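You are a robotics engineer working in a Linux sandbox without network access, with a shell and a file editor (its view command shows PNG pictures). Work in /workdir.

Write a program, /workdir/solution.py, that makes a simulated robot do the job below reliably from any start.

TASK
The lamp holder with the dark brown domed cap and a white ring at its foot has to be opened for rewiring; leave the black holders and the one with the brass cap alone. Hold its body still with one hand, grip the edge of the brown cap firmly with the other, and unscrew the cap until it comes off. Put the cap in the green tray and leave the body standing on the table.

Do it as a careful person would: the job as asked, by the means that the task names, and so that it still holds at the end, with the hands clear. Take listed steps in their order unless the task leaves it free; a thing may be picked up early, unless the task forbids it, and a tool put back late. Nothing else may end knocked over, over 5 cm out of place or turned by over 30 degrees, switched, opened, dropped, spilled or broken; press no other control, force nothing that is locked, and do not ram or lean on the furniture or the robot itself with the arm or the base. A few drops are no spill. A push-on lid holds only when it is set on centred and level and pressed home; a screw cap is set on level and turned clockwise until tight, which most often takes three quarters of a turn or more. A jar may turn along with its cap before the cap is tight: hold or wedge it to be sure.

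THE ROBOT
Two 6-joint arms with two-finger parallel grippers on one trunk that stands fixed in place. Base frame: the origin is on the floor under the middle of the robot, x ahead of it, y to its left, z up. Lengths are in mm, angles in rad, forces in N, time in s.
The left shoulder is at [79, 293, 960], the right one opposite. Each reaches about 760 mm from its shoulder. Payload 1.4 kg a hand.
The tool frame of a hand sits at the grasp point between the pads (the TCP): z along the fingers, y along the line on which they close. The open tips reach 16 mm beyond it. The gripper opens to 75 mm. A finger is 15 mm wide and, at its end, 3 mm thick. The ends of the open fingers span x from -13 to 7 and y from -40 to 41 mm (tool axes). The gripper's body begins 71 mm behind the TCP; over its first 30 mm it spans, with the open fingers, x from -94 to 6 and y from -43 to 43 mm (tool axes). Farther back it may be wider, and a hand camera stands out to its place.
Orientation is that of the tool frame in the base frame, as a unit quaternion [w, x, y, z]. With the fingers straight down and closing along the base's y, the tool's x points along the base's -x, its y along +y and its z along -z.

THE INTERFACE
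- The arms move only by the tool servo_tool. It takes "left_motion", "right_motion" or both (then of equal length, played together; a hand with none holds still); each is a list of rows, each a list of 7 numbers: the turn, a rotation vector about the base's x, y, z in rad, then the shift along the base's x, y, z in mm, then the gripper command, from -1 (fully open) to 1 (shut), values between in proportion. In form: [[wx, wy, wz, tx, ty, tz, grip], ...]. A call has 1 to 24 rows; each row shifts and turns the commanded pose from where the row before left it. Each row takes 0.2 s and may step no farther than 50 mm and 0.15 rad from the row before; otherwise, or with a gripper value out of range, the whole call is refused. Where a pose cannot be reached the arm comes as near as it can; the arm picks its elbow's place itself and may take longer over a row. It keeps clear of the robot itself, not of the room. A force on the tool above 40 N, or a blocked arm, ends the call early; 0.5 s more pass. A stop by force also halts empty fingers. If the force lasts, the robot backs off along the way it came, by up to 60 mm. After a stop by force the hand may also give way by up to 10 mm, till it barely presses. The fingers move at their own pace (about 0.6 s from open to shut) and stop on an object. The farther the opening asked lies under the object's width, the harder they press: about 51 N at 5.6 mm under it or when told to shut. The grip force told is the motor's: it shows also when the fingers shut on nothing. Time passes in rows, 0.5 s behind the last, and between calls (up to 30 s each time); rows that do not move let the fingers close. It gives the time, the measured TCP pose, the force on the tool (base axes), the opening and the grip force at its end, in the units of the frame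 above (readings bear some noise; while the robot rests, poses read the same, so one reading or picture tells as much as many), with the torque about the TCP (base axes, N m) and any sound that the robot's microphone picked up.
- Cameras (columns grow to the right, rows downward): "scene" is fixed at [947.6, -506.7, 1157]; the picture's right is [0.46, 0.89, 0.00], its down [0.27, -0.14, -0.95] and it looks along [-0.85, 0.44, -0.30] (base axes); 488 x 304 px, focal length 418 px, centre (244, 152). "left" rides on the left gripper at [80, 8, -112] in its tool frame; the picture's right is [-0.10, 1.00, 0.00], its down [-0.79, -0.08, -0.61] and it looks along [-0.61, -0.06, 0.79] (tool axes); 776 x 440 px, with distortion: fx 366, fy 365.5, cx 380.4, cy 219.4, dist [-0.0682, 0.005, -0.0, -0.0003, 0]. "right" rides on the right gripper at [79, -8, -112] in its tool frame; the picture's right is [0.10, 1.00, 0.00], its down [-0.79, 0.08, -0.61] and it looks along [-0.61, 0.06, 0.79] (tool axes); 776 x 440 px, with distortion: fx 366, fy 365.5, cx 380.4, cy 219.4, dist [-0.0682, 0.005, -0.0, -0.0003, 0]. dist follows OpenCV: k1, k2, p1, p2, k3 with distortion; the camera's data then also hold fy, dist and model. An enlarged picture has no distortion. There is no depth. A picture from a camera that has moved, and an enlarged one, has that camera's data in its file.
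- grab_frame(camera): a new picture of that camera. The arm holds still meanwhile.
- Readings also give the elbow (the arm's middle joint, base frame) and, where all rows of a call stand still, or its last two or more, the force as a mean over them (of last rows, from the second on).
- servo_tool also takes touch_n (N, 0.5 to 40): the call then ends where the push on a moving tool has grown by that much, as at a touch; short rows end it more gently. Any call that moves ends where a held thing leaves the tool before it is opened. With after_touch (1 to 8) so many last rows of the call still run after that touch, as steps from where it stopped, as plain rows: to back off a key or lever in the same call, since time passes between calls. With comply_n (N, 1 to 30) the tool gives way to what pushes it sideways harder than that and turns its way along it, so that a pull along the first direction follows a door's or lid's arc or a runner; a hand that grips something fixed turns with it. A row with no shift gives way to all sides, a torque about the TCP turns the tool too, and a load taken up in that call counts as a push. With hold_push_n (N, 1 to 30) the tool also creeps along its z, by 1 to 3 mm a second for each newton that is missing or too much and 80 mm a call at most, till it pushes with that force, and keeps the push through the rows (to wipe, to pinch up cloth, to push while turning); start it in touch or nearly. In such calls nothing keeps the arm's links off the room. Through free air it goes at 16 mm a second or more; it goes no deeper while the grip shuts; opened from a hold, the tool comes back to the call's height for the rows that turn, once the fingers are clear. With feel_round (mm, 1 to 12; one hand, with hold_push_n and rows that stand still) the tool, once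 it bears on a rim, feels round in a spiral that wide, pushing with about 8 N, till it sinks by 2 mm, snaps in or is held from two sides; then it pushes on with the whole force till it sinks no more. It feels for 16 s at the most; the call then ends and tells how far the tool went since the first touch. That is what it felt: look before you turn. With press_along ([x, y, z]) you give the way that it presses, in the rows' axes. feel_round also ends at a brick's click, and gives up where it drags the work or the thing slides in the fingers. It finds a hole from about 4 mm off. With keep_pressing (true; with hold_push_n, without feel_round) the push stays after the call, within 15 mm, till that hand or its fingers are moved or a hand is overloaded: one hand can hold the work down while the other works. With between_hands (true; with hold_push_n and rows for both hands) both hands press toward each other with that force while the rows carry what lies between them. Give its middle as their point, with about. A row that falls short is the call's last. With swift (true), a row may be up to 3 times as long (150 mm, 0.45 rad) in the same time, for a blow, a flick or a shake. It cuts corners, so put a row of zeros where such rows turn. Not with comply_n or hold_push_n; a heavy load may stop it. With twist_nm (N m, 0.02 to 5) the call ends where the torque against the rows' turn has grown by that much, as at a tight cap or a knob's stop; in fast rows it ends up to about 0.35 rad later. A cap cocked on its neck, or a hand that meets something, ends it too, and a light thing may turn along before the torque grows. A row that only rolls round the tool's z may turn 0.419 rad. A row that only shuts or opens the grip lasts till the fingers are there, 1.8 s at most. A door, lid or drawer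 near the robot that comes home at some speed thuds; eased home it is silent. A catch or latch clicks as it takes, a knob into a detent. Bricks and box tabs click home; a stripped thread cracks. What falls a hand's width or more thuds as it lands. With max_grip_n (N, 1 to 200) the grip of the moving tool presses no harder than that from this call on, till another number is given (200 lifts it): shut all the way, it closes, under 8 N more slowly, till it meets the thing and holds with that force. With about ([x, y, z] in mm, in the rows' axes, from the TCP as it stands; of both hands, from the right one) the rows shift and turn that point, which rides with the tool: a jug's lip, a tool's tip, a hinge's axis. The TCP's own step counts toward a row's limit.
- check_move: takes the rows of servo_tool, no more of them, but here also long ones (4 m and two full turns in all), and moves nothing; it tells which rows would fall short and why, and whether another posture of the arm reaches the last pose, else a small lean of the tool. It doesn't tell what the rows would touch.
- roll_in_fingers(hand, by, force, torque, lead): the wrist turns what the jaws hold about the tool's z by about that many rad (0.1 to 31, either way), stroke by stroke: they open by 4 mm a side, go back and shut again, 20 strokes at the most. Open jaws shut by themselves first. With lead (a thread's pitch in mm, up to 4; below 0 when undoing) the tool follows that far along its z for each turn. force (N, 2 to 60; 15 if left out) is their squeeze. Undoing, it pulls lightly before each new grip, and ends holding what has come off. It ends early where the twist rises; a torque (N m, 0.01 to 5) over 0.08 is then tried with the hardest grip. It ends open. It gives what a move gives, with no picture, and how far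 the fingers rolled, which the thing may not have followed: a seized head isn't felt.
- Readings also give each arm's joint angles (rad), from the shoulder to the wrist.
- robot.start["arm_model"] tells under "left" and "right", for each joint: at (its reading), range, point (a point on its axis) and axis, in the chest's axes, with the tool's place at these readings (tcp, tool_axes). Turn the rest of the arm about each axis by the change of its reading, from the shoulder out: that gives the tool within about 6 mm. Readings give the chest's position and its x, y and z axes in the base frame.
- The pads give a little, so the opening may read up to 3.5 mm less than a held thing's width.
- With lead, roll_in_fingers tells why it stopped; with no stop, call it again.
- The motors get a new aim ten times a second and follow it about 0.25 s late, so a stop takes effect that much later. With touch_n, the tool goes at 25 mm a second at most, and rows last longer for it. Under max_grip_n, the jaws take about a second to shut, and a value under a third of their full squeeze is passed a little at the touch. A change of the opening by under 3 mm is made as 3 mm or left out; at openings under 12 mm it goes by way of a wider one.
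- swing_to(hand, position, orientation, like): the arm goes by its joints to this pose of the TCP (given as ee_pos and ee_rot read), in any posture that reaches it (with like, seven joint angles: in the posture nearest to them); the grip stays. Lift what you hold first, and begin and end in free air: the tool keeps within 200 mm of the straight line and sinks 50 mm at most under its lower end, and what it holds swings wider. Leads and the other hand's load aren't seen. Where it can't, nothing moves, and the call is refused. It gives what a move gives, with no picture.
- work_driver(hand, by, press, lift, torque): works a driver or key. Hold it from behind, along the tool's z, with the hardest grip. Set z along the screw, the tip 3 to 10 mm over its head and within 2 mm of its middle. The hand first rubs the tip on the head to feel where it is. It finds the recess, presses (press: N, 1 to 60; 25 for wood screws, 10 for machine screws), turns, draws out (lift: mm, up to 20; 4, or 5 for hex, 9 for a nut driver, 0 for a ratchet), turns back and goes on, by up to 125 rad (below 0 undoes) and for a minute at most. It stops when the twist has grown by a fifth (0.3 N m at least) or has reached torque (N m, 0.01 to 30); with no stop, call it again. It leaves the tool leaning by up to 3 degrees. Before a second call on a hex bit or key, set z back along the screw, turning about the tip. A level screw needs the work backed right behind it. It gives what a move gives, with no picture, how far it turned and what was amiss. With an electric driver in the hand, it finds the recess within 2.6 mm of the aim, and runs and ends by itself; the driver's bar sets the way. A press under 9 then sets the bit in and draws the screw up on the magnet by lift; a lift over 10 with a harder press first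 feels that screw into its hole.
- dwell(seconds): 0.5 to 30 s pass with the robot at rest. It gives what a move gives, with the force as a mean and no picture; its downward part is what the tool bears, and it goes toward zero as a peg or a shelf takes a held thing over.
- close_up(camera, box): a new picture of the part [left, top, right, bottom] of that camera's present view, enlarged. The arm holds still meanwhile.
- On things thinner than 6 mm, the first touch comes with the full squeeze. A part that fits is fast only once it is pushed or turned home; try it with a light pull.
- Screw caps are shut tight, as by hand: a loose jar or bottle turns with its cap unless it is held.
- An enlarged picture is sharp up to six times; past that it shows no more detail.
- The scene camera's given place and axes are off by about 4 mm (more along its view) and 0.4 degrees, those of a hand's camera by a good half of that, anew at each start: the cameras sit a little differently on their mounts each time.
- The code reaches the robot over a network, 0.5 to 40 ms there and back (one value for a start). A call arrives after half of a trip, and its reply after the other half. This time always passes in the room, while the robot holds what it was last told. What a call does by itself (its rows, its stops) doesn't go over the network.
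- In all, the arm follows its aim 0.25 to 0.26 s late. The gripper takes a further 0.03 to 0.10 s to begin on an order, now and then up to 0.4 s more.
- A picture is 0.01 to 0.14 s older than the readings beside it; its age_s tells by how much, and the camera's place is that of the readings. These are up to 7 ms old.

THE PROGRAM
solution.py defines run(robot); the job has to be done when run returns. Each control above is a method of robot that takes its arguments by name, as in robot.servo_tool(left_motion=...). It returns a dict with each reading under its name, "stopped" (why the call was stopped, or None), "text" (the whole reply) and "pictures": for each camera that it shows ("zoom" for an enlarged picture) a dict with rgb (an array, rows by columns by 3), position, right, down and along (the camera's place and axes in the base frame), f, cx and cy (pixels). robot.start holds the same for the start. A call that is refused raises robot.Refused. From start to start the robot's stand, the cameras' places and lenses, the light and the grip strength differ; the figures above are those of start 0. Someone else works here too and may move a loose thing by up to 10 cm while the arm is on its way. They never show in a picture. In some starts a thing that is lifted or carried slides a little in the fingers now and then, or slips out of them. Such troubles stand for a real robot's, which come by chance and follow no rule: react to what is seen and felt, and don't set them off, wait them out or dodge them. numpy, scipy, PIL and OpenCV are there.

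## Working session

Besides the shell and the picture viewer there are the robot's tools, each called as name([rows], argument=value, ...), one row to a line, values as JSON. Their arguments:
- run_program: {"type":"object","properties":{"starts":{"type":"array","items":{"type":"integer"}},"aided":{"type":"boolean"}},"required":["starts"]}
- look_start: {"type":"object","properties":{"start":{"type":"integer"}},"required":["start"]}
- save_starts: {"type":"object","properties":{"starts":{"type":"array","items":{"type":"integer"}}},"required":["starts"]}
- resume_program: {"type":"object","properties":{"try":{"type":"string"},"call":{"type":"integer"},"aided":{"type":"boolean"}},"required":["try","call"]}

Start 0 reads:
time: 0.0
left_ee_pos: [356.6, 169.5, 957.2]
left_ee_rot: [0.001, 0.001, 1.0, -0.003]
left_ft_force: [-0.7, 0.7, -1.5]
left_moment: [0.0, 0.02, 0.0]
left_opening: 74.9
left_gripper_force: 0.1
left_joint angles: [0.363, 0.354, 0.0, 1.497, 1.286, 1.566, 0.361]
left_elbow: [163.9, 260.1, 1207.9]
right_ee_pos: [277.1, -439.9, 1004.7]
right_ee_rot: [-0.001, 0.001, 1.0, -0.005]
right_ft_force: [1.0, 0.0, -0.7]
right_moment: [0.01, 0.05, -0.04]
right_opening: 74.9
right_gripper_force: 0.0
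right_joint angles: [-0.485, 0.093, 0.0, 1.632, 1.414, 1.581, -0.483]
right_elbow: [99.0, -320.8, 1222.8]
chest position: [-0.1, -0.2, 959.8]
chest axes: [[1.0, -0.0004, 0.0], [0.0004, 1.0, 0.0], [0.0, 0.0, 1.0]]
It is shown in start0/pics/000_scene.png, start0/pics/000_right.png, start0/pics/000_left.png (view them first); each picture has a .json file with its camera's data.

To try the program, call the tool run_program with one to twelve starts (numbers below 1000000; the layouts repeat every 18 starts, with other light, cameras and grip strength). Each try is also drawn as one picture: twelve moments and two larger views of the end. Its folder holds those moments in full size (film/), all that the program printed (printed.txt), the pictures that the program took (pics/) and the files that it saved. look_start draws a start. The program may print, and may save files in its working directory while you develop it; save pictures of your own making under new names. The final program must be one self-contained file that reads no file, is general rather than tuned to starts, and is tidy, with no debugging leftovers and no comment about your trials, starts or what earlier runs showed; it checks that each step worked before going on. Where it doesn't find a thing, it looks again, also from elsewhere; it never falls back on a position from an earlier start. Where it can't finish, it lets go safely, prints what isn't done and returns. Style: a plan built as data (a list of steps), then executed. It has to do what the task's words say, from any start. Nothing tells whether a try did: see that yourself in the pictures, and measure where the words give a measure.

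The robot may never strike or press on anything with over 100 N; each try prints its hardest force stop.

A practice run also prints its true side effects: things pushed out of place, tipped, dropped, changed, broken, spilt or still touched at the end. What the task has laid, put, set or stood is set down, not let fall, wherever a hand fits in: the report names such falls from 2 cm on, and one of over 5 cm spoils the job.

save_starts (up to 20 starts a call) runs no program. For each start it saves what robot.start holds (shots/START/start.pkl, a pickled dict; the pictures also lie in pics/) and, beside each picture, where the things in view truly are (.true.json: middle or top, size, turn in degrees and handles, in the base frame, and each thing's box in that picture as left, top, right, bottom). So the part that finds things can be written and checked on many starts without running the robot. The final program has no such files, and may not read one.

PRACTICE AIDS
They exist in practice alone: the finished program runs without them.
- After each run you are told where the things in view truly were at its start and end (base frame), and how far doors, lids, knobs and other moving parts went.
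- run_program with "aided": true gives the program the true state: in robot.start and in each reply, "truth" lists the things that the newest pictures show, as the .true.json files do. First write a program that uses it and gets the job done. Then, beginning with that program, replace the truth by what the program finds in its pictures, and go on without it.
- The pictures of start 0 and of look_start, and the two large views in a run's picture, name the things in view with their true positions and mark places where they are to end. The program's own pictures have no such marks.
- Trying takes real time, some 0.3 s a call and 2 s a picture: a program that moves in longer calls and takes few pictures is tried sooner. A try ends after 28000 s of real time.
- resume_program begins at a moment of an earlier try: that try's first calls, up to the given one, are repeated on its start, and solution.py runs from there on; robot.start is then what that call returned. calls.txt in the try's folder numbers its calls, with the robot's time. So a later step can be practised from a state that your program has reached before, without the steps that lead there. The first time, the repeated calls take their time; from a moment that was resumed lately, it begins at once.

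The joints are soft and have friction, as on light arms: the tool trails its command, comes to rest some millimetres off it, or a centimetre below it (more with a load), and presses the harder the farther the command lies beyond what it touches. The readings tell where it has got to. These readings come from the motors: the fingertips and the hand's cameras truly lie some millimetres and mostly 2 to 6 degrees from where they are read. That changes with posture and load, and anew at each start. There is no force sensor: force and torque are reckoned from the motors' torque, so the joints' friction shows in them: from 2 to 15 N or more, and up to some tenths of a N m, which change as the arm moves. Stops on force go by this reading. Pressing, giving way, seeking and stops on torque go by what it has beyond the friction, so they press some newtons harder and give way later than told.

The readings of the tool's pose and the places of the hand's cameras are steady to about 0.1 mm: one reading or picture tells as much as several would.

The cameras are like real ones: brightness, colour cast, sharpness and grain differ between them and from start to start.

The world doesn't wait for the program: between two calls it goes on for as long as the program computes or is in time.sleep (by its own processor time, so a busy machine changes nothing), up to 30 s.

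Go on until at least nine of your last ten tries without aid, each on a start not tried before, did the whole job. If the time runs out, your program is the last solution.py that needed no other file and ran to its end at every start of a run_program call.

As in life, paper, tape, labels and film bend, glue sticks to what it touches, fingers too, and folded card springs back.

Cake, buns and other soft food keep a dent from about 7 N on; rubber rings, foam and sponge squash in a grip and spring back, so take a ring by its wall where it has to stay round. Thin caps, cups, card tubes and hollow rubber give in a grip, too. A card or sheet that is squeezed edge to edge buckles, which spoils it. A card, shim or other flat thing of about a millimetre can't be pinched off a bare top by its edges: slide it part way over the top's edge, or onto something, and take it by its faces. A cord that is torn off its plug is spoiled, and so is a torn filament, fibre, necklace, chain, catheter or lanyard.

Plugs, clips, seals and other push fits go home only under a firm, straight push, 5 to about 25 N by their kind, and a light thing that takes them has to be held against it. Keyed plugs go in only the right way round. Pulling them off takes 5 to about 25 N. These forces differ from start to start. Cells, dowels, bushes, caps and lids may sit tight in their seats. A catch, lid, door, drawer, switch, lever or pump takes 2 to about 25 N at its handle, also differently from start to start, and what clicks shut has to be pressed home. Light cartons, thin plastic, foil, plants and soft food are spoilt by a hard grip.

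```bash
cd /workdir; ls -laR . | head -50; cat start0/pics/*.json; nproc; python3 -c "import sys,cv2,scipy,numpy;print(sys.version,cv2.__version__,scipy.__version__,numpy.__version__)"
```

```text
.:
total 16
drwxr-xr-x  4 agent agent 4096 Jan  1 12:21 .
drwxr-xr-x 22 root  root  4096 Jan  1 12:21 ..
drwxr-xr-x  2 agent agent 4096 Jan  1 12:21 pics
drwxr-xr-x  3 agent agent 4096 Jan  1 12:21 start0

./pics:
total 8
drwxr-xr-x 2 agent agent 4096 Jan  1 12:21 .
drwxr-xr-x 4 agent agent 4096 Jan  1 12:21 ..

./start0:
total 12
drwxr-xr-x 3 agent agent 4096 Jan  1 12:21 .
drwxr-xr-x 4 agent agent 4096 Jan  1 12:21 ..
drwxr-xr-x 2 agent agent 4096 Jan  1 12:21 pics

./start0/pics:
total 1036
drwxr-xr-x 2 agent agent   4096 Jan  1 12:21 .
drwxr-xr-x 3 agent agent   4096 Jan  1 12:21 ..
-rw-r--r-- 1 agent agent    269 Jan  1  1970 000_left.json
-rw-r--r-- 1 agent agent 412526 Jan  1  1970 000_left.png
-rw-r--r-- 1 agent agent    274 Jan  1  1970 000_right.json
-rw-r--r-- 1 agent agent 409022 Jan  1  1970 000_right.png
-rw-r--r-- 1 agent agent    194 Jan  1  1970 000_scene.json
-rw-r--r-- 1 agent agent 214954 Jan  1  1970 000_scene.png
{"position": [276.9, 177.7, 1069.6], "right": [0.1, 0.995, -0.0071], "down": [0.7851, -0.0745, 0.6149], "along": [0.6113, -0.067, -0.7886], "f": 366.0, "cx": 380.4, "cy": 219.4, "fy": 365.5, "dist": [-0.0682, 0.005, -0.0, -0.0003, 0], "model": "radial", "age_s": 0.046}{"position": [197.9, -445.7, 1115.9], "right": [-0.0941, 0.9955, -0.0114], "down": [0.7888, 0.0816, 0.6092], "along": [0.6074, 0.0484, -0.7929], "f": 366.0, "cx": 380.4, "cy": 219.4, "fy": 365.5, "dist": [-0.0682, 0.005, -0.0, -0.0003, 0], "model": "radial", "age_s": 0.052}{"position": [947.6, -506.7, 1157.0], "right": [0.4605, 0.8877, 0.0], "down": [0.2661, -0.138, -0.954], "along":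 [-0.8469, 0.4393, -0.2997], "f": 417.6, "cx": 244.0, "cy": 152.0, "age_s": 0.033}2
3.13.15 (main, Aug  5 2026, 12:25:43) [GCC 15.3.0] 4.12.0 1.16.1 2.3.5
```

View /workdir/start0/pics/000_scene.png

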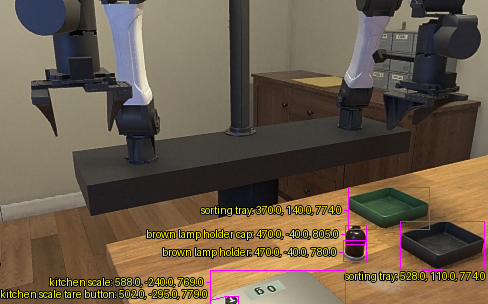

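View /workdir/start0/pics/000_right.png

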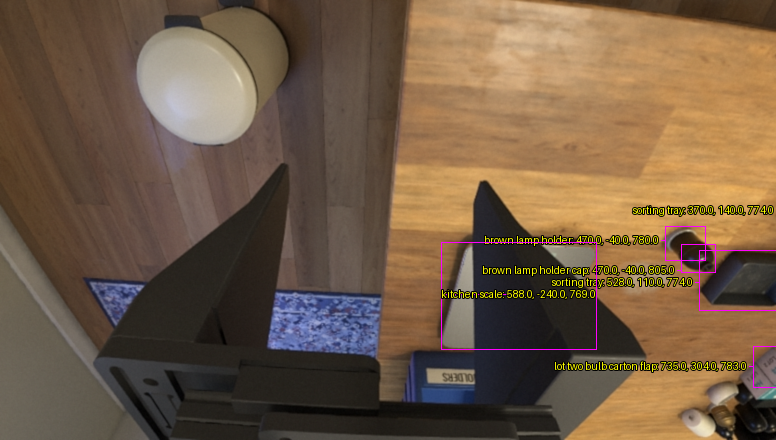

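View /workdir/start0/pics/000_left.png

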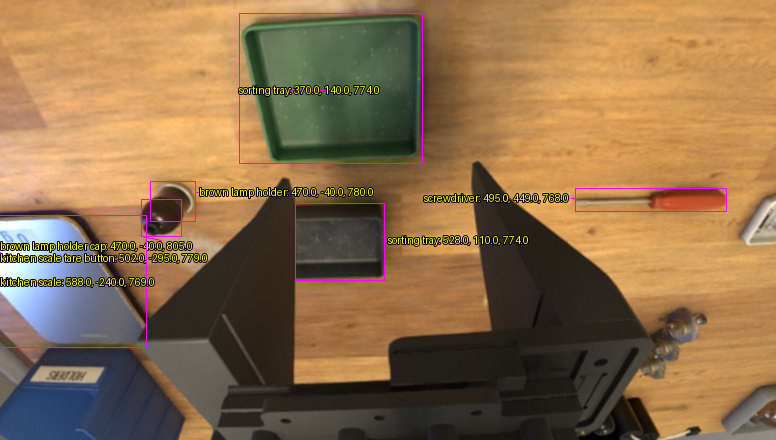

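save_starts(starts=[0,1,2,3,4,5,6,7,8,9,10,11,12,13,14,15,16,17])

```text
shots/0: start.pkl, pics/000_scene.true.json, pics/000_right.true.json, pics/000_left.true.json
shots/1: start.pkl, pics/000_scene.true.json, pics/000_right.true.json, pics/000_left.true.json
shots/2: start.pkl, pics/000_scene.true.json, pics/000_right.true.json, pics/000_left.true.json
shots/3: start.pkl, pics/000_scene.true.json, pics/000_right.true.json, pics/000_left.true.json
shots/4: start.pkl, pics/000_scene.true.json, pics/000_right.true.json, pics/000_left.true.json
shots/5: start.pkl, pics/000_scene.true.json, pics/000_right.true.json, pics/000_left.true.json
shots/6: start.pkl, pics/000_scene.true.json, pics/000_right.true.json, pics/000_left.true.json
shots/7: start.pkl, pics/000_scene.true.json, pics/000_right.true.json, pics/000_left.true.json
shots/8: start.pkl, pics/000_scene.true.json, pics/000_right.true.json, pics/000_left.true.json
shots/9: start.pkl, pics/000_scene.true.json, pics/000_right.true.json, pics/000_left.true.json
shots/10: start.pkl, pics/000_scene.true.json, pics/000_right.true.json, pics/000_left.true.json
shots/11: start.pkl, pics/000_scene.true.json, pics/000_right.true.json, pics/000_left.true.json
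shots/12: start.pkl, pics/000_scene.true.json, pics/000_right.true.json, pics/000_left.true.json
shots/13: start.pkl, pics/000_scene.true.json, pics/000_right.true.json, pics/000_left.true.json
shots/14: start.pkl, pics/000_scene.true.json, pics/000_right.true.json, pics/000_left.true.json
shots/15: start.pkl, pics/000_scene.true.json, pics/000_right.true.json, pics/000_left.true.json
shots/16: start.pkl, pics/000_scene.true.json, pics/000_right.true.json, pics/000_left.true.json
shots/17: start.pkl, pics/000_scene.true.json, pics/000_right.true.json, pics/000_left.true.json
```

```bash
cd /workdir; ls shots/0 shots/0/pics; cat shots/0/pics/*.true.json; python3 -c "
import pickle
s=pickle.load(open('shots/0/start.pkl','rb'))
for k,v in s.items():
    if k=='pictures':
        for c,p in v.items(): print(c,{a:(b if a!='rgb' else b.shape) for a,b in p.items()})
    else: print(k,repr(v))
"
```

```text
shots/0:
pics
start.pkl

shots/0/pics:
000_left.json
000_left.png
000_left.true.json
000_right.json
000_right.png
000_right.true.json
000_scene.json
000_scene.png
000_scene.true.json
{"time_s": 0.0, "things": [{"name": "brown lamp holder", "centre": [470.0, -40.0, 780.0], "size": [36.0, 36.0, 41.0], "yaw": 180.0, "tilt": 0, "foot_top_z": [760.0, 801.0], "box": [150, 181, 195, 221]}, {"name": "sorting tray", "centre": [370.0, 140.0, 774.0], "size": [110.0, 130.0, 28.0], "yaw": 180.0, "tilt": 0, "foot_top_z": [760.0, 788.0], "box": [239, 13, 422, 163]}, {"name": "sorting tray", "centre": [528.0, 110.0, 774.0], "size": [84.0, 120.0, 28.0], "yaw": 179.0, "tilt": 0, "foot_top_z": [760.0, 788.0], "box": [295, 203, 384, 280]}, {"name": "brown lamp holder cap", "centre": [470.0, -40.0, 805.0], "size": [36.0, 36.0, 24.0], "yaw": 180.0, "tilt": 0, "foot_top_z": [793.0, 817.0], "box":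 [141, 199, 181, 236]}, {"name": "kitchen scale tare button", "centre": [502.0, -295.0, 779.0], "handles": [[502.0, -295.0, 781.0]], "moves": "slides", "axis": [0.0, 0.0, -1.0], "now": -0.0, "shut_open": [0.0, 2.0], "box": [-30, 233, -18, 247]}, {"name": "screwdriver", "centre": [495.0, 449.0, 768.0], "size": [22.0, 19.0, 159.0], "yaw": 0.0, "tilt": 92, "foot_top_z": [756.0, 780.0], "box": [575, 188, 726, 211]}, {"name": "lot two bulb carton flap", "centre": [735.0, 304.0, 783.0], "handles": [[735.0, 303.0, 764.0]], "moves": "turns", "axis": [-1.0, 0.04, 0.0], "pivot": [735.0, 304.0, 810.0], "now": 0.0, "shut_open": [0.0, 170.0]}, {"name": "kitchen scale", "centre": [588.0, -240.0, 769.0], "size": [170.0, 220.0, 18.0], "yaw": -90.0, "tilt": 0, "foot_top_z": [760.0, 778.0], "box": [-30, 215, 146, 347]}]}{"time_s": 0.0, "things": [{"name": "brown lamp holder", "centre": [470.0, -40.0, 780.0], "size": [36.0, 36.0, 41.0], "yaw": 180.0, "tilt": 0, "foot_top_z": [760.0, 801.0], "box": [665, 226, 705, 260]}, {"name": "sorting tray", "centre": [370.0, 140.0, 774.0], "size": [110.0, 130.0, 28.0], "yaw": 180.0, "tilt": 0, "foot_top_z": [760.0, 788.0], "box": [778, 197, 790, 224]}, {"name": "sorting tray", "centre": [528.0, 110.0, 774.0], "size": [84.0, 120.0, 28.0], "yaw": 179.0, "tilt": 0, "foot_top_z": [760.0, 788.0], "box": [699, 250, 789, 310]}, {"name": "brown lamp holder cap", "centre": [470.0, -40.0, 805.0], "size": [36.0, 36.0, 24.0], "yaw": 180.0, "tilt": 0, "foot_top_z": [793.0, 817.0], "box": [681, 244, 715, 272]}, {"name": "kitchen scale tare button", "centre": [502.0, -295.0, 779.0], "handles": [[502.0, -295.0, 781.0]], "moves": "slides", "axis": [0.0, 0.0, -1.0], "now": -0.0, "shut_open": [0.0, 2.0]}, {"name": "screwdriver", "centre": [495.0, 449.0, 768.0], "size": [22.0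, 19.0, 159.0], "yaw": 0.0, "tilt": 92, "foot_top_z": [756.0, 780.0]}, {"name": "lot two bulb carton flap", "centre": [735.0, 304.0, 783.0], "handles": [[735.0, 303.0, 764.0]], "moves": "turns", "axis": [-1.0, 0.04, 0.0], "pivot": [735.0, 304.0, 810.0], "now": 0.0, "shut_open": [0.0, 170.0], "box": [753, 346, 786, 387]}, {"name": "kitchen scale", "centre": [588.0, -240.0, 769.0], "size": [170.0, 220.0, 18.0], "yaw": -90.0, "tilt": 0, "foot_top_z": [760.0, 778.0], "box": [441, 242, 596, 349]}]}{"time_s": 0.0, "things": [{"name": "brown lamp holder", "centre": [470.0, -40.0, 780.0], "size": [36.0, 36.0, 41.0], "yaw": 180.0, "tilt": 0, "foot_top_z": [760.0, 801.0], "box": [343, 240, 366, 261]}, {"name": "sorting tray", "centre": [370.0, 140.0, 774.0], "size": [110.0, 130.0, 28.0], "yaw": 180.0, "tilt": 0, "foot_top_z": [760.0, 788.0], "box": [348, 187, 429, 229]}, {"name": "sorting tray", "centre": [528.0, 110.0, 774.0], "size": [84.0, 120.0, 28.0], "yaw": 179.0, "tilt": 0, "foot_top_z": [760.0, 788.0], "box": [400, 221, 484, 269]}, {"name": "brown lamp holder cap", "centre": [470.0, -40.0, 805.0], "size": [36.0, 36.0, 24.0], "yaw": 180.0, "tilt": 0, "foot_top_z": [793.0, 817.0], "box": [345, 225, 366, 244]}, {"name": "kitchen scale tare button", "centre": [502.0, -295.0, 779.0], "handles": [[502.0, -295.0, 781.0]], "moves": "slides", "axis": [0.0, 0.0, -1.0], "now": -0.0, "shut_open": [0.0, 2.0], "box": [225, 296, 238, 304]}, {"name": "screwdriver", "centre": [495.0, 449.0, 768.0], "size": [22.0, 19.0, 159.0], "yaw": 0.0, "tilt": 92, "foot_top_z": [756.0, 780.0]}, {"name": "lot two bulb carton flap", "centre": [735.0, 304.0, 783.0], "handles": [[735.0, 303.0, 764.0]], "moves": "turns", "axis": [-1.0, 0.04, 0.0], "pivot": [735.0, 304.0, 810.0], "now": 0.0, "shut_open": [0.0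, 170.0]}, {"name": "kitchen scale", "centre": [588.0, -240.0, 769.0], "size": [170.0, 220.0, 18.0], "yaw": -90.0, "tilt": 0, "foot_top_z": [760.0, 778.0], "box": [210, 270, 345, 304]}]}stopped None
text 'time: 0.0\nleft_ee_pos: [356.6, 169.5, 957.2]\nleft_ee_rot: [0.001, 0.001, 1.0, -0.003]\nleft_ft_force: [-0.7, 0.7, -1.5]\nleft_moment: [0.0, 0.02, 0.0]\nleft_opening: 74.9\nleft_gripper_force: 0.1\nleft_joint angles: [0.363, 0.354, 0.0, 1.497, 1.286, 1.566, 0.361]\nleft_elbow: [163.9, 260.1, 1207.9]\nright_ee_pos: [277.1, -439.9, 1004.7]\nright_ee_rot: [-0.001, 0.001, 1.0, -0.005]\nright_ft_force: [1.0, 0.0, -0.7]\nright_moment: [0.01, 0.05, -0.04]\nright_opening: 74.9\nright_gripper_force: 0.0\nright_joint angles: [-0.485, 0.093, 0.0, 1.632, 1.414, 1.581, -0.483]\nright_elbow: [99.0, -320.8, 1222.8]\nchest position: [-0.1, -0.2, 959.8]\nchest axes: [[1.0, -0.0004, 0.0], [0.0004, 1.0, 0.0], [0.0, 0.0, 1.0]]'
time 0.0
left_ee_pos [356.6, 169.5, 957.2]
left_ee_rot [0.001, 0.001, 1.0, -0.003]
left_ft_force [-0.7, 0.7, -1.5]
left_moment [0.0, 0.02, 0.0]
left_opening 74.9
left_gripper_force 0.1
left_joint angles [0.363, 0.354, 0.0, 1.497, 1.286, 1.566, 0.361]
left_elbow [163.9, 260.1, 1207.9]
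right_ee_pos [277.1, -439.9, 1004.7]
right_ee_rot [-0.001, 0.001, 1.0, -0.005]
right_ft_force [1.0, 0.0, -0.7]
right_moment [0.01, 0.05, -0.04]
right_opening 74.9
right_gripper_force 0.0
right_joint angles [-0.485, 0.093, 0.0, 1.632, 1.414, 1.581, -0.483]
right_elbow [99.0, -320.8, 1222.8]
chest position [-0.1, -0.2, 959.8]
chest axes [[1.0, -0.0004, 0.0], [0.0004, 1.0, 0.0], [0.0, 0.0, 1.0]]
scene {'position': array([ 947.6, -506.7, 1157. ]), 'right': array([0.4605, 0.8877, 0.    ]), 'down': array([ 0.2661, -0.138 , -0.954 ]), 'along': array([-0.8469,  0.4393, -0.2997]), 'f': 417.6, 'cx': 244.0, 'cy': 152.0, 'age_s': 0.033, 'rgb': (304, 488, 3)}
right {'position': array([ 197.9, -445.7, 1115.9]), 'right': array([-0.0941,  0.9955, -0.0114]), 'down': array([0.7888, 0.0816, 0.6092]), 'along': array([ 0.6074,  0.0484, -0.7929]), 'f': 366.0, 'cx': 380.4, 'cy': 219.4, 'fy': 365.5, 'dist': array([-0.0682,  0.005 , -0.    , -0.0003,  0.    ]), 'model': 'radial', 'age_s': 0.052, 'rgb': (440, 776, 3)}
left {'position': array([ 276.9,  177.7, 1069.6]), 'right': array([ 0.1   ,  0.995 , -0.0071]), 'down': array([ 0.7851, -0.0745,  0.6149]), 'along': array([ 0.6113, -0.067 , -0.7886]), 'f': 366.0, 'cx': 380.4, 'cy': 219.4, 'fy': 365.5, 'dist': array([-0.0682,  0.005 , -0.    , -0.0003,  0.    ]), 'model': 'radial', 'age_s': 0.046, 'rgb': (440, 776, 3)}
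arm_model {'left': {'at': [0.36338, 0.35395, 0.0, 1.49662, 1.28613, 1.56556, 0.36216], 'range': [[-2.58309, 3.01942], [-1.53589, 2.05949], [0.0, 0.0], [0.03491, 3.05433], [-1.53589, 1.53589], [0.03491, 3.10669], [-2.05949, 2.05949]], 'point': [[60.0, 300.0, -40.9], [78.7, 292.9, 0.0], [78.7, 292.9, 0.0], [164.2, 260.3, 247.6], [399.8, 170.8, 237.6], [437.1, 156.6, 163.8], [400.2, 170.4, 128.3]], 'axis': [[0.0, 0.0, -1.0], [0.3554, 0.9347, 0.0], [0.0, 0.0, 0.0], [0.3554, 0.9347, 0.0], [0.3554, 0.9347, 0.0], [0.9347, -0.3554, 0.0047], [-0.0026, 0.0065, 1.0]], 'slides': [False, False, False, False, False, False, False], 'tcp': [356.6, 169.6, -2.8], 'tool_axes': [[-1.0, 0.0013, -0.0026], [0.0013, 1.0, -0.0065], [0.0026, -0.0065, -1.0]]}, 'right': {'at': [-0.4852, 0.0925, 0.0, 1.63171, 1.41459, 1.58127, -0.48346], 'range': [[-2.58309, 3.01942], [-1.53589, 2.05949], [0.0, 0.0], [0.03491, 3.05433], [-1.53589, 1.53589], [0.03491, 3.10669], [-2.05949, 2.05949]], 'point': [[60.0, -300.0, -40.9], [77.7, -309.3, 0.0], [77.7, -309.3, 0.0], [99.3, -320.7, 262.9], [321.6, -437.9, 284.7], [356.7, -456.4, 210.9], [321.7, -438.4, 175.5]], 'axis': [[0.0, 0.0, 1.0], [0.4664, 0.8846, 0.0], [0.0, 0.0, 0.0], [0.4664, 0.8846, 0.0], [0.4664, 0.8846, 0.0], [-0.8846, 0.4664, -0.0029], [-0.0024, -0.0106, -0.9999]], 'slides': [False, False, False, False, False, False, False], 'tcp': [277.3, -439.7, 44.6], 'tool_axes': [[-1.0, 0.0018, 0.0023], [0.0018, 0.9999, -0.0106], [-0.0024, -0.0106, -0.9999]]}}
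```

```bash
cd /workdir; cat > dump.py <<'E'
import pickle,json,sys
for i in map(int,sys.argv[1:]):
    s=pickle.load(open(f'shots/{i}/start.pkl','rb'))
    print('==',i,'L',s['left_ee_pos'],s['left_ee_rot'],'R',s['right_ee_pos'],s['right_ee_rot'],'chest',s['chest position'],'scene',s['pictures']['scene']['position'],s['pictures']['scene']['rgb'].shape, s['pictures']['scene']['f'])
    th={}
    for c in ['scene','left','right']:
        for t in json.load(open(f'shots/{i}/pics/000_{c}.true.json'))['things']:
            k=(t['name'],tuple(t['centre']))
            th.setdefault(k,[t,''])
            if 'box' in t: th[k][1]+=c[0]
    for k,(t,v) in th.items():
        print('   ',t['name'],t['centre'],t.get('size'),t.get('yaw'),t.get('foot_top_z'),v)
E
python3 dump.py $(seq 0 17)
```

```text
== 0 L [356.6, 169.5, 957.2] [0.001, 0.001, 1.0, -0.003] R [277.1, -439.9, 1004.7] [-0.001, 0.001, 1.0, -0.005] chest [-0.1, -0.2, 959.8] scene [ 947.6 -506.7 1157. ] (304, 488, 3) 417.6
    brown lamp holder [470.0, -40.0, 780.0] [36.0, 36.0, 41.0] 180.0 [760.0, 801.0] slr
    sorting tray [370.0, 140.0, 774.0] [110.0, 130.0, 28.0] 180.0 [760.0, 788.0] slr
    sorting tray [528.0, 110.0, 774.0] [84.0, 120.0, 28.0] 179.0 [760.0, 788.0] slr
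    brown lamp holder cap [470.0, -40.0, 805.0] [36.0, 36.0, 24.0] 180.0 [793.0, 817.0] slr
    kitchen scale tare button [502.0, -295.0, 779.0] None None None sl
    screwdriver [495.0, 449.0, 768.0] [22.0, 19.0, 159.0] 0.0 [756.0, 780.0] l
    lot two bulb carton flap [735.0, 304.0, 783.0] None None None r
    kitchen scale [588.0, -240.0, 769.0] [170.0, 220.0, 18.0] -90.0 [760.0, 778.0] slr
== 1 L [317.4, 107.4, 958.0] [0.006, 0.002, 1.0, -0.003] R [308.4, -124.1, 996.0] [-0.001, -0.001, 1.0, 0.004] chest [-0.1, 0.2, 959.9] scene [ 938.6   11.4 1047.4] (304, 488, 3) 417.6
    brown lamp holder [420.0, -90.0, 780.0] [36.0, 36.0, 41.0] 180.0 [760.0, 801.0] slr
    sorting tray [320.0, 90.0, 774.0] [110.0, 130.0, 28.0] 180.0 [760.0, 788.0] slr
    brown lamp holder cap [420.0, -90.0, 805.0] [36.0, 36.0, 24.0] 180.0 [793.0, 817.0] slr
    sorting tray [478.0, 60.0, 774.0] [84.0, 120.0, 28.0] 179.0 [760.0, 788.0] slr
    kitchen scale tare button [452.0, -345.0, 779.0] None None None lr
    kitchen scale [538.0, -290.0, 769.0] [170.0, 220.0, 18.0] -90.0 [760.0, 778.0] slr
    screwdriver [445.0, 399.0, 768.0] [22.0, 19.0, 159.0] 0.0 [756.0, 780.0] lr
    dusting brush [670.0, -150.0, 768.0] [220.0, 51.0, 17.0] -6.0 [760.0, 777.0] r
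    bulb carton [686.0, 295.0, 785.0] [47.0, 83.0, 50.0] 178.0 [760.0, 810.0] r
== 2 L [312.0, 116.7, 956.4] [-0.002, 0.002, 1.0, -0.002] R [260.7, -466.4, 956.2] [-0.001, 0.001, 1.0, -0.006] chest [0.1, 0.1, 960.0] scene [ 891.  -741.2 1054.2] (304, 488, 3) 417.6
    brown lamp holder [520.0, -90.0, 780.0] [36.0, 36.0, 41.0] 180.0 [760.0, 801.0] sr
    sorting tray [420.0, 90.0, 774.0] [110.0, 130.0, 28.0] 180.0 [760.0, 788.0] slr
    sorting tray [578.0, 60.0, 774.0] [84.0, 120.0, 28.0] 179.0 [760.0, 788.0] slr
    brown lamp holder cap [520.0, -90.0, 805.0] [36.0, 36.0, 24.0] 180.0 [793.0, 817.0] sr
    kitchen scale tare button [552.0, -345.0, 779.0] None None None slr
    screwdriver [545.0, 399.0, 768.0] [22.0, 19.0, 159.0] 0.0 [756.0, 780.0] sl
== 3 L [284.1, 174.2, 1023.5] [-0.002, 0.001, 1.0, -0.003] R [314.4, -110.4, 957.5] [0.001, -0.001, 1.0, 0.004] chest [0.1, 0.0, 960.1] scene [ 879.7  339.4 1155. ] (304, 488, 3) 417.6
    brown lamp holder [470.0, -40.0, 780.0] [36.0, 36.0, 41.0] 180.0 [760.0, 801.0] slr
    brown lamp holder cap [470.0, -40.0, 805.0] [36.0, 36.0, 24.0] 180.0 [793.0, 817.0] slr
    sorting tray [370.0, 140.0, 774.0] [110.0, 130.0, 28.0] 180.0 [760.0, 788.0] slr
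    kitchen scale tare button [502.0, -295.0, 779.0] None None None slr
    kitchen scale [588.0, -240.0, 769.0] [170.0, 220.0, 18.0] -90.0 [760.0, 778.0] slr
    sorting tray [528.0, 110.0, 774.0] [84.0, 120.0, 28.0] 179.0 [760.0, 788.0] slr
== 4 L [352.0, 177.5, 957.6] [0.002, 0.003, 1.0, -0.006] R [258.5, -464.0, 1002.9] [-0.001, 0.002, 1.0, -0.005] chest [-0.2, 0.0, 960.0] scene [1026.3  -97.2 1088. ] (304, 488, 3) 417.6
    brown lamp holder [420.0, -90.0, 780.0] [36.0, 36.0, 41.0] 180.0 [760.0, 801.0] slr
    sorting tray [320.0, 90.0, 774.0] [110.0, 130.0, 28.0] 180.0 [760.0, 788.0] slr
    sorting tray [478.0, 60.0, 774.0] [84.0, 120.0, 28.0] 179.0 [760.0, 788.0] slr
    kitchen scale tare button [452.0, -345.0, 779.0] None None None sr
    brown lamp holder cap [420.0, -90.0, 805.0] [36.0, 36.0, 24.0] 180.0 [793.0, 817.0] slr
    screwdriver [445.0, 399.0, 768.0] [22.0, 19.0, 159.0] 0.0 [756.0, 780.0] l
    lot two bulb carton flap [685.0, 254.0, 783.0] None None None lr
    bulb carton [686.0, 295.0, 785.0] [47.0, 83.0, 50.0] 178.0 [760.0, 810.0] lr
    kitchen scale [538.0, -290.0, 769.0] [170.0, 220.0, 18.0] -90.0 [760.0, 778.0] slr
    lot one bulb carton flap [735.0, 255.0, 783.0] None None None r
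    sooty fuse [479.0, 555.0, 767.0] [32.0, 6.0, 6.0] 180.0 [763.0, 771.0] l
    bulb carton [736.0, 296.0, 785.0] [47.0, 83.0, 50.0] 179.0 [760.0, 810.0] r
== 5 L [355.8, 167.4, 957.6] [-0.002, 0.002, 1.0, -0.003] R [323.3, -525.6, 957.7] [0.001, 0.003, 1.0, -0.006] chest [-0.0, 0.1, 959.9] scene [ 939.9 -669.7 1173.7] (304, 488, 3) 417.6
    brown lamp holder [520.0, -90.0, 780.0] [36.0, 36.0, 41.0] 180.0 [760.0, 801.0] slr
    sorting tray [420.0, 90.0, 774.0] [110.0, 130.0, 28.0] 180.0 [760.0, 788.0] sl
    sorting tray [578.0, 60.0, 774.0] [84.0, 120.0, 28.0] 179.0 [760.0, 788.0] slr
    brown lamp holder cap [520.0, -90.0, 805.0] [36.0, 36.0, 24.0] 180.0 [793.0, 817.0] slr
    kitchen scale tare button [552.0, -345.0, 779.0] None None None l
    screwdriver [545.0, 399.0, 768.0] [22.0, 19.0, 159.0] 0.0 [756.0, 780.0] l
    kitchen scale [638.0, -290.0, 769.0] [170.0, 220.0, 18.0] -90.0 [760.0, 778.0] slr
== 6 L [340.6, 202.4, 958.2] [0.006, 0.001, 1.0, 0.0] R [278.5, -441.8, 956.2] [-0.002, 0.002, 1.0, -0.005] chest [0.0, 0.1, 959.8] scene [ 969.5 -459.8 1155.8] (304, 488, 3) 417.6
    brown lamp holder [470.0, -40.0, 780.0] [36.0, 36.0, 41.0] 180.0 [760.0, 801.0] slr
    sorting tray [370.0, 140.0, 774.0] [110.0, 130.0, 28.0] 180.0 [760.0, 788.0] sl
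    sorting tray [528.0, 110.0, 774.0] [84.0, 120.0, 28.0] 179.0 [760.0, 788.0] slr
    brown lamp holder cap [470.0, -40.0, 805.0] [36.0, 36.0, 24.0] 180.0 [793.0, 817.0] slr
    kitchen scale tare button [502.0, -295.0, 779.0] None None None s
    screwdriver [495.0, 449.0, 768.0] [22.0, 19.0, 159.0] 0.0 [756.0, 780.0] l
    kitchen scale [588.0, -240.0, 769.0] [170.0, 220.0, 18.0] -90.0 [760.0, 778.0] slr
    lot two bulb carton flap [735.0, 304.0, 783.0] None None None r
== 7 L [257.8, 86.9, 1021.4] [0.0, 0.002, 1.0, -0.005] R [258.8, -464.1, 1020.9] [-0.001, 0.001, 1.0, -0.006] chest [0.0, 0.0, 960.0] scene [ 800.4  314.3 1244.9] (304, 488, 3) 417.6
    brown lamp holder [420.0, -90.0, 780.0] [36.0, 36.0, 41.0] 180.0 [760.0, 801.0] slr
    sorting tray [320.0, 90.0, 774.0] [110.0, 130.0, 28.0] 180.0 [760.0, 788.0] slr
    brown lamp holder cap [420.0, -90.0, 805.0] [36.0, 36.0, 24.0] 180.0 [793.0, 817.0] slr
    kitchen scale tare button [452.0, -345.0, 779.0] None None None slr
    sorting tray [478.0, 60.0, 774.0] [84.0, 120.0, 28.0] 179.0 [760.0, 788.0] slr
    kitchen scale [538.0, -290.0, 769.0] [170.0, 220.0, 18.0] -90.0 [760.0, 778.0] slr
== 8 L [315.0, 110.0, 958.0] [0.002, 0.003, 1.0, 0.0] R [323.6, -525.7, 957.7] [0.001, 0.001, 1.0, -0.007] chest [0.0, -0.2, 960.0] scene [1133.3 -408.5 1061.5] (304, 488, 3) 417.6
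    brown lamp holder [520.0, -90.0, 780.0] [36.0, 36.0, 41.0] 180.0 [760.0, 801.0] slr
    sorting tray [420.0, 90.0, 774.0] [110.0, 130.0, 28.0] -180.0 [760.0, 788.0] slr
    brown lamp holder cap [520.0, -90.0, 805.0] [36.0, 36.0, 24.0] 180.0 [793.0, 817.0] sr
    sorting tray [578.0, 60.0, 774.0] [84.0, 120.0, 28.0] 179.0 [760.0, 788.0] slr
    kitchen scale tare button [552.0, -345.0, 779.0] None None None sl
    kitchen scale [638.0, -290.0, 769.0] [170.0, 220.0, 18.0] -90.0 [760.0, 778.0] slr
    screwdriver [545.0, 399.0, 768.0] [22.0, 19.0, 159.0] 0.0 [756.0, 780.0] l
== 9 L [301.7, 143.9, 991.0] [0.004, 0.003, 1.0, 0.001] R [278.3, -441.8, 956.0] [-0.003, 0.002, 1.0, -0.006] chest [0.1, 0.1, 960.0] scene [ 169.8  606.6 1116.9] (304, 488, 3) 417.6
    brown lamp holder [470.0, -40.0, 780.0] [36.0, 36.0, 41.0] 180.0 [760.0, 801.0] slr
    sorting tray [370.0, 140.0, 774.0] [110.0, 130.0, 28.0] 180.0 [760.0, 788.0] sl
    brown lamp holder cap [470.0, -40.0, 805.0] [36.0, 36.0, 24.0] 180.0 [793.0, 817.0] slr
    sorting tray [528.0, 110.0, 774.0] [84.0, 120.0, 28.0] 179.0 [760.0, 788.0] slr
    kitchen scale tare button [502.0, -295.0, 779.0] None None None l
    kitchen scale [588.0, -240.0, 769.0] [170.0, 220.0, 18.0] -90.0 [760.0, 778.0] slr
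    screwdriver [495.0, 449.0, 768.0] [22.0, 19.0, 159.0] 0.0 [756.0, 780.0] l
== 10 L [252.2, 102.3, 1012.7] [-0.001, 0.002, 1.0, -0.004] R [351.1, -182.1, 957.5] [0.004, 0.001, 1.0, 0.006] chest [0.1, -0.0, 960.0] scene [ 882.6 -185.7 1212.7] (304, 488, 3) 417.6
    brown lamp holder [420.0, -90.0, 780.0] [36.0, 36.0, 41.0] 180.0 [760.0, 801.0] slr
    brown lamp holder cap [420.0, -90.0, 805.0] [36.0, 36.0, 24.0] 180.0 [793.0, 817.0] slr
    sorting tray [320.0, 90.0, 774.0] [110.0, 130.0, 28.0] 180.0 [760.0, 788.0] slr
    kitchen scale tare button [452.0, -345.0, 779.0] None None None lr
    kitchen scale [538.0, -290.0, 769.0] [170.0, 220.0, 18.0] -90.0 [760.0, 778.0] slr
    sorting tray [478.0, 60.0, 774.0] [84.0, 120.0, 28.0] 179.0 [760.0, 788.0] slr
    dusting brush [670.0, -150.0, 768.0] [220.0, 51.0, 17.0] -6.0 [760.0, 777.0] r
== 11 L [299.8, 146.3, 1003.3] [0.0, 0.001, 1.0, -0.003] R [306.4, -130.7, 957.6] [0.001, -0.001, 1.0, 0.004] chest [0.0, -0.0, 959.9] scene [ 997.6  258.  1043. ] (304, 488, 3) 417.6
    brown lamp holder [520.0, -90.0, 780.0] [36.0, 36.0, 41.0] 180.0 [760.0, 801.0] slr
    brown lamp holder cap [520.0, -90.0, 805.0] [36.0, 36.0, 24.0] 180.0 [793.0, 817.0] slr
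    sorting tray [420.0, 90.0, 774.0] [110.0, 130.0, 28.0] 180.0 [760.0, 788.0] slr
    kitchen scale tare button [552.0, -345.0, 779.0] None None None sl
    sorting tray [578.0, 60.0, 774.0] [84.0, 120.0, 28.0] 179.0 [760.0, 788.0] slr
    kitchen scale [638.0, -290.0, 769.0] [170.0, 220.0, 18.0] -90.0 [760.0, 778.0] slr
    screwdriver [545.0, 399.0, 768.0] [22.0, 19.0, 159.0] 0.0 [756.0, 780.0] lr
== 12 L [308.0, 125.0, 980.5] [-0.001, 0.002, 1.0, -0.004] R [302.7, -138.9, 1004.4] [0.0, -0.001, 1.0, 0.004] chest [0.0, -0.0, 960.0] scene [ 887.4  245.3 1059.3] (304, 488, 3) 417.6
    brown lamp holder [420.0, -90.0, 780.0] [36.0, 36.0, 41.0] 180.0 [760.0, 801.0] slr
    sorting tray [320.0, 90.0, 774.0] [110.0, 130.0, 28.0] 180.0 [760.0, 788.0] slr
    brown lamp holder cap [420.0, -90.0, 805.0] [36.0, 36.0, 24.0] 180.0 [793.0, 817.0] slr
    sorting tray [478.0, 60.0, 774.0] [84.0, 120.0, 28.0] 179.0 [760.0, 788.0] slr
    kitchen scale tare button [452.0, -345.0, 779.0] None None None slr
    kitchen scale [538.0, -290.0, 769.0] [170.0, 220.0, 18.0] -90.0 [760.0, 778.0] slr
    screwdriver [445.0, 399.0, 768.0] [22.0, 19.0, 159.0] 0.0 [756.0, 780.0] lr
    dusting brush [670.0, -150.0, 768.0] [220.0, 51.0, 17.0] -6.0 [760.0, 777.0] lr
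    lot two bulb carton flap [685.0, 254.0, 783.0] None None None lr
== 13 L [317.3, 98.9, 958.4] [0.0, 0.003, 1.0, -0.005] R [304.9, -135.2, 958.4] [0.002, 0.0, 1.0, 0.005] chest [0.1, 0.1, 960.1] scene [ 952.   272.6 1110.4] (304, 488, 3) 417.6
    brown lamp holder [520.0, -90.0, 780.0] [36.0, 36.0, 41.0] 180.0 [760.0, 801.0] slr
    sorting tray [420.0, 90.0, 774.0] [110.0, 130.0, 28.0] 180.0 [760.0, 788.0] slr
    brown lamp holder cap [520.0, -90.0, 805.0] [36.0, 36.0, 24.0] 180.0 [793.0, 817.0] sr
    sorting tray [578.0, 60.0, 774.0] [84.0, 120.0, 28.0] 179.0 [760.0, 788.0] sl
    kitchen scale tare button [552.0, -345.0, 779.0] None None None sl
    kitchen scale [638.0, -290.0, 769.0] [170.0, 220.0, 18.0] -90.0 [760.0, 778.0] slr
    screwdriver [545.0, 399.0, 768.0] [22.0, 19.0, 159.0] 0.0 [756.0, 780.0] lr
== 14 L [314.2, 115.8, 957.7] [0.003, 0.0, 1.0, 0.002] R [304.2, -136.2, 957.7] [0.001, 0.001, 1.0, 0.005] chest [0.0, 0.1, 960.0] scene [ 747.9 -442.8 1156.2] (304, 488, 3) 417.6
    brown lamp holder [420.0, -90.0, 780.0] [36.0, 36.0, 41.0] 180.0 [760.0, 801.0] slr
    sorting tray [320.0, 90.0, 774.0] [110.0, 130.0, 28.0] 180.0 [760.0, 788.0] slr
    brown lamp holder cap [420.0, -90.0, 805.0] [36.0, 36.0, 24.0] 180.0 [793.0, 817.0] slr
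    sorting tray [478.0, 60.0, 774.0] [84.0, 120.0, 28.0] 179.0 [760.0, 788.0] slr
    kitchen scale tare button [452.0, -345.0, 779.0] None None None lr
    kitchen scale [538.0, -290.0, 769.0] [170.0, 220.0, 18.0] -90.0 [760.0, 778.0] lr
    screwdriver [445.0, 399.0, 768.0] [22.0, 19.0, 159.0] 0.0 [756.0, 780.0] slr
    dusting brush [670.0, -150.0, 768.0] [220.0, 51.0, 17.0] -6.0 [760.0, 777.0] r
    lot two bulb carton flap [685.0, 254.0, 783.0] None None None r
    bulb carton [686.0, 295.0, 785.0] [47.0, 83.0, 50.0] 178.0 [760.0, 810.0] r
== 15 L [307.1, 128.3, 957.7] [0.0, 0.001, 1.0, -0.004] R [289.0, -164.5, 1005.1] [-0.002, -0.001, 1.0, 0.002] chest [0.0, -0.1, 960.0] scene [ 974.9 -298.4 1042.8] (304, 488, 3) 417.6
    brown lamp holder [520.0, -90.0, 780.0] [36.0, 36.0, 41.0] 180.0 [760.0, 801.0] sr
    sorting tray [420.0, 90.0, 774.0] [110.0, 130.0, 28.0] 180.0 [760.0, 788.0] slr
    brown lamp holder cap [520.0, -90.0, 805.0] [36.0, 36.0, 24.0] 180.0 [793.0, 817.0] sr
    sorting tray [578.0, 60.0, 774.0] [84.0, 120.0, 28.0] 179.0 [760.0, 788.0] slr
    kitchen scale tare button [552.0, -345.0, 779.0] None None None l
    screwdriver [545.0, 399.0, 768.0] [22.0, 19.0, 159.0] 0.0 [756.0, 780.0] lr
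    kitchen scale [638.0, -290.0, 769.0] [170.0, 220.0, 18.0] -90.0 [760.0, 778.0] lr
== 16 L [305.7, 130.7, 957.7] [-0.001, 0.002, 1.0, -0.003] R [307.8, -126.7, 957.7] [0.001, -0.001, 1.0, 0.004] chest [-0.1, -0.0, 959.9] scene [ -50.9  585.2 1144.7] (304, 488, 3) 417.6
    brown lamp holder [420.0, -90.0, 780.0] [36.0, 36.0, 41.0] 180.0 [760.0, 801.0] slr
    brown lamp holder cap [420.0, -90.0, 805.0] [36.0, 36.0, 24.0] 180.0 [793.0, 817.0] slr
    sorting tray [320.0, 90.0, 774.0] [110.0, 130.0, 28.0] 180.0 [760.0, 788.0] slr
    sorting tray [478.0, 60.0, 774.0] [84.0, 120.0, 28.0] 179.0 [760.0, 788.0] slr
    kitchen scale tare button [452.0, -345.0, 779.0] None None None lr
    kitchen scale [538.0, -290.0, 769.0] [170.0, 220.0, 18.0] -90.0 [760.0, 778.0] slr
    screwdriver [445.0, 399.0, 768.0] [22.0, 19.0, 159.0] 0.0 [756.0, 780.0] lr
    dusting brush [670.0, -150.0, 768.0] [220.0, 51.0, 17.0] -6.0 [760.0, 777.0] sr
    lot two bulb carton flap [685.0, 254.0, 783.0] None None None lr
== 17 L [299.8, 145.3, 996.6] [-0.002, 0.0, 1.0, -0.004] R [259.9, -462.7, 1017.4] [0.003, 0.002, 1.0, -0.004] chest [-0.1, -0.1, 959.9] scene [ 938.9  316.8 1129.5] (304, 488, 3) 417.6
    brown lamp holder [520.0, -90.0, 780.0] [36.0, 36.0, 41.0] 180.0 [760.0, 801.0] slr
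    sorting tray [420.0, 90.0, 774.0] [110.0, 130.0, 28.0] 180.0 [760.0, 788.0] slr
    sorting tray [578.0, 60.0, 774.0] [84.0, 120.0, 28.0] 179.0 [760.0, 788.0] slr
    brown lamp holder cap [520.0, -90.0, 805.0] [36.0, 36.0, 24.0] 180.0 [793.0, 817.0] slr
    kitchen scale tare button [552.0, -345.0, 779.0] None None None slr
    screwdriver [545.0, 399.0, 768.0] [22.0, 19.0, 159.0] 0.0 [756.0, 780.0] l
```

```bash
cd /workdir; cat > mont.py <<'E'
import pickle,sys,numpy as np,cv2
def row(i):
    s=pickle.load(open(f'shots/{i}/start.pkl','rb'))['pictures']
    ims=[]
    for c in ['scene','right','left']:
        im=s[c]['rgb']; h=380
        ims.append(cv2.resize(im,(int(im.shape[1]*h/im.shape[0]),h),interpolation=cv2.INTER_AREA))
    r=np.hstack(ims)[:,:,::-1].copy()
    r=cv2.resize(r,(1950,380))
    cv2.putText(r,str(i),(5,30),0,1,(0,255,255),2)
    return r
for k in range(0,18,3):
    cv2.imwrite(f'pics/m{k}.png',np.vstack([row(i) for i in range(k,k+3)]))
E
python3 mont.py
```

```text
(no output)
```

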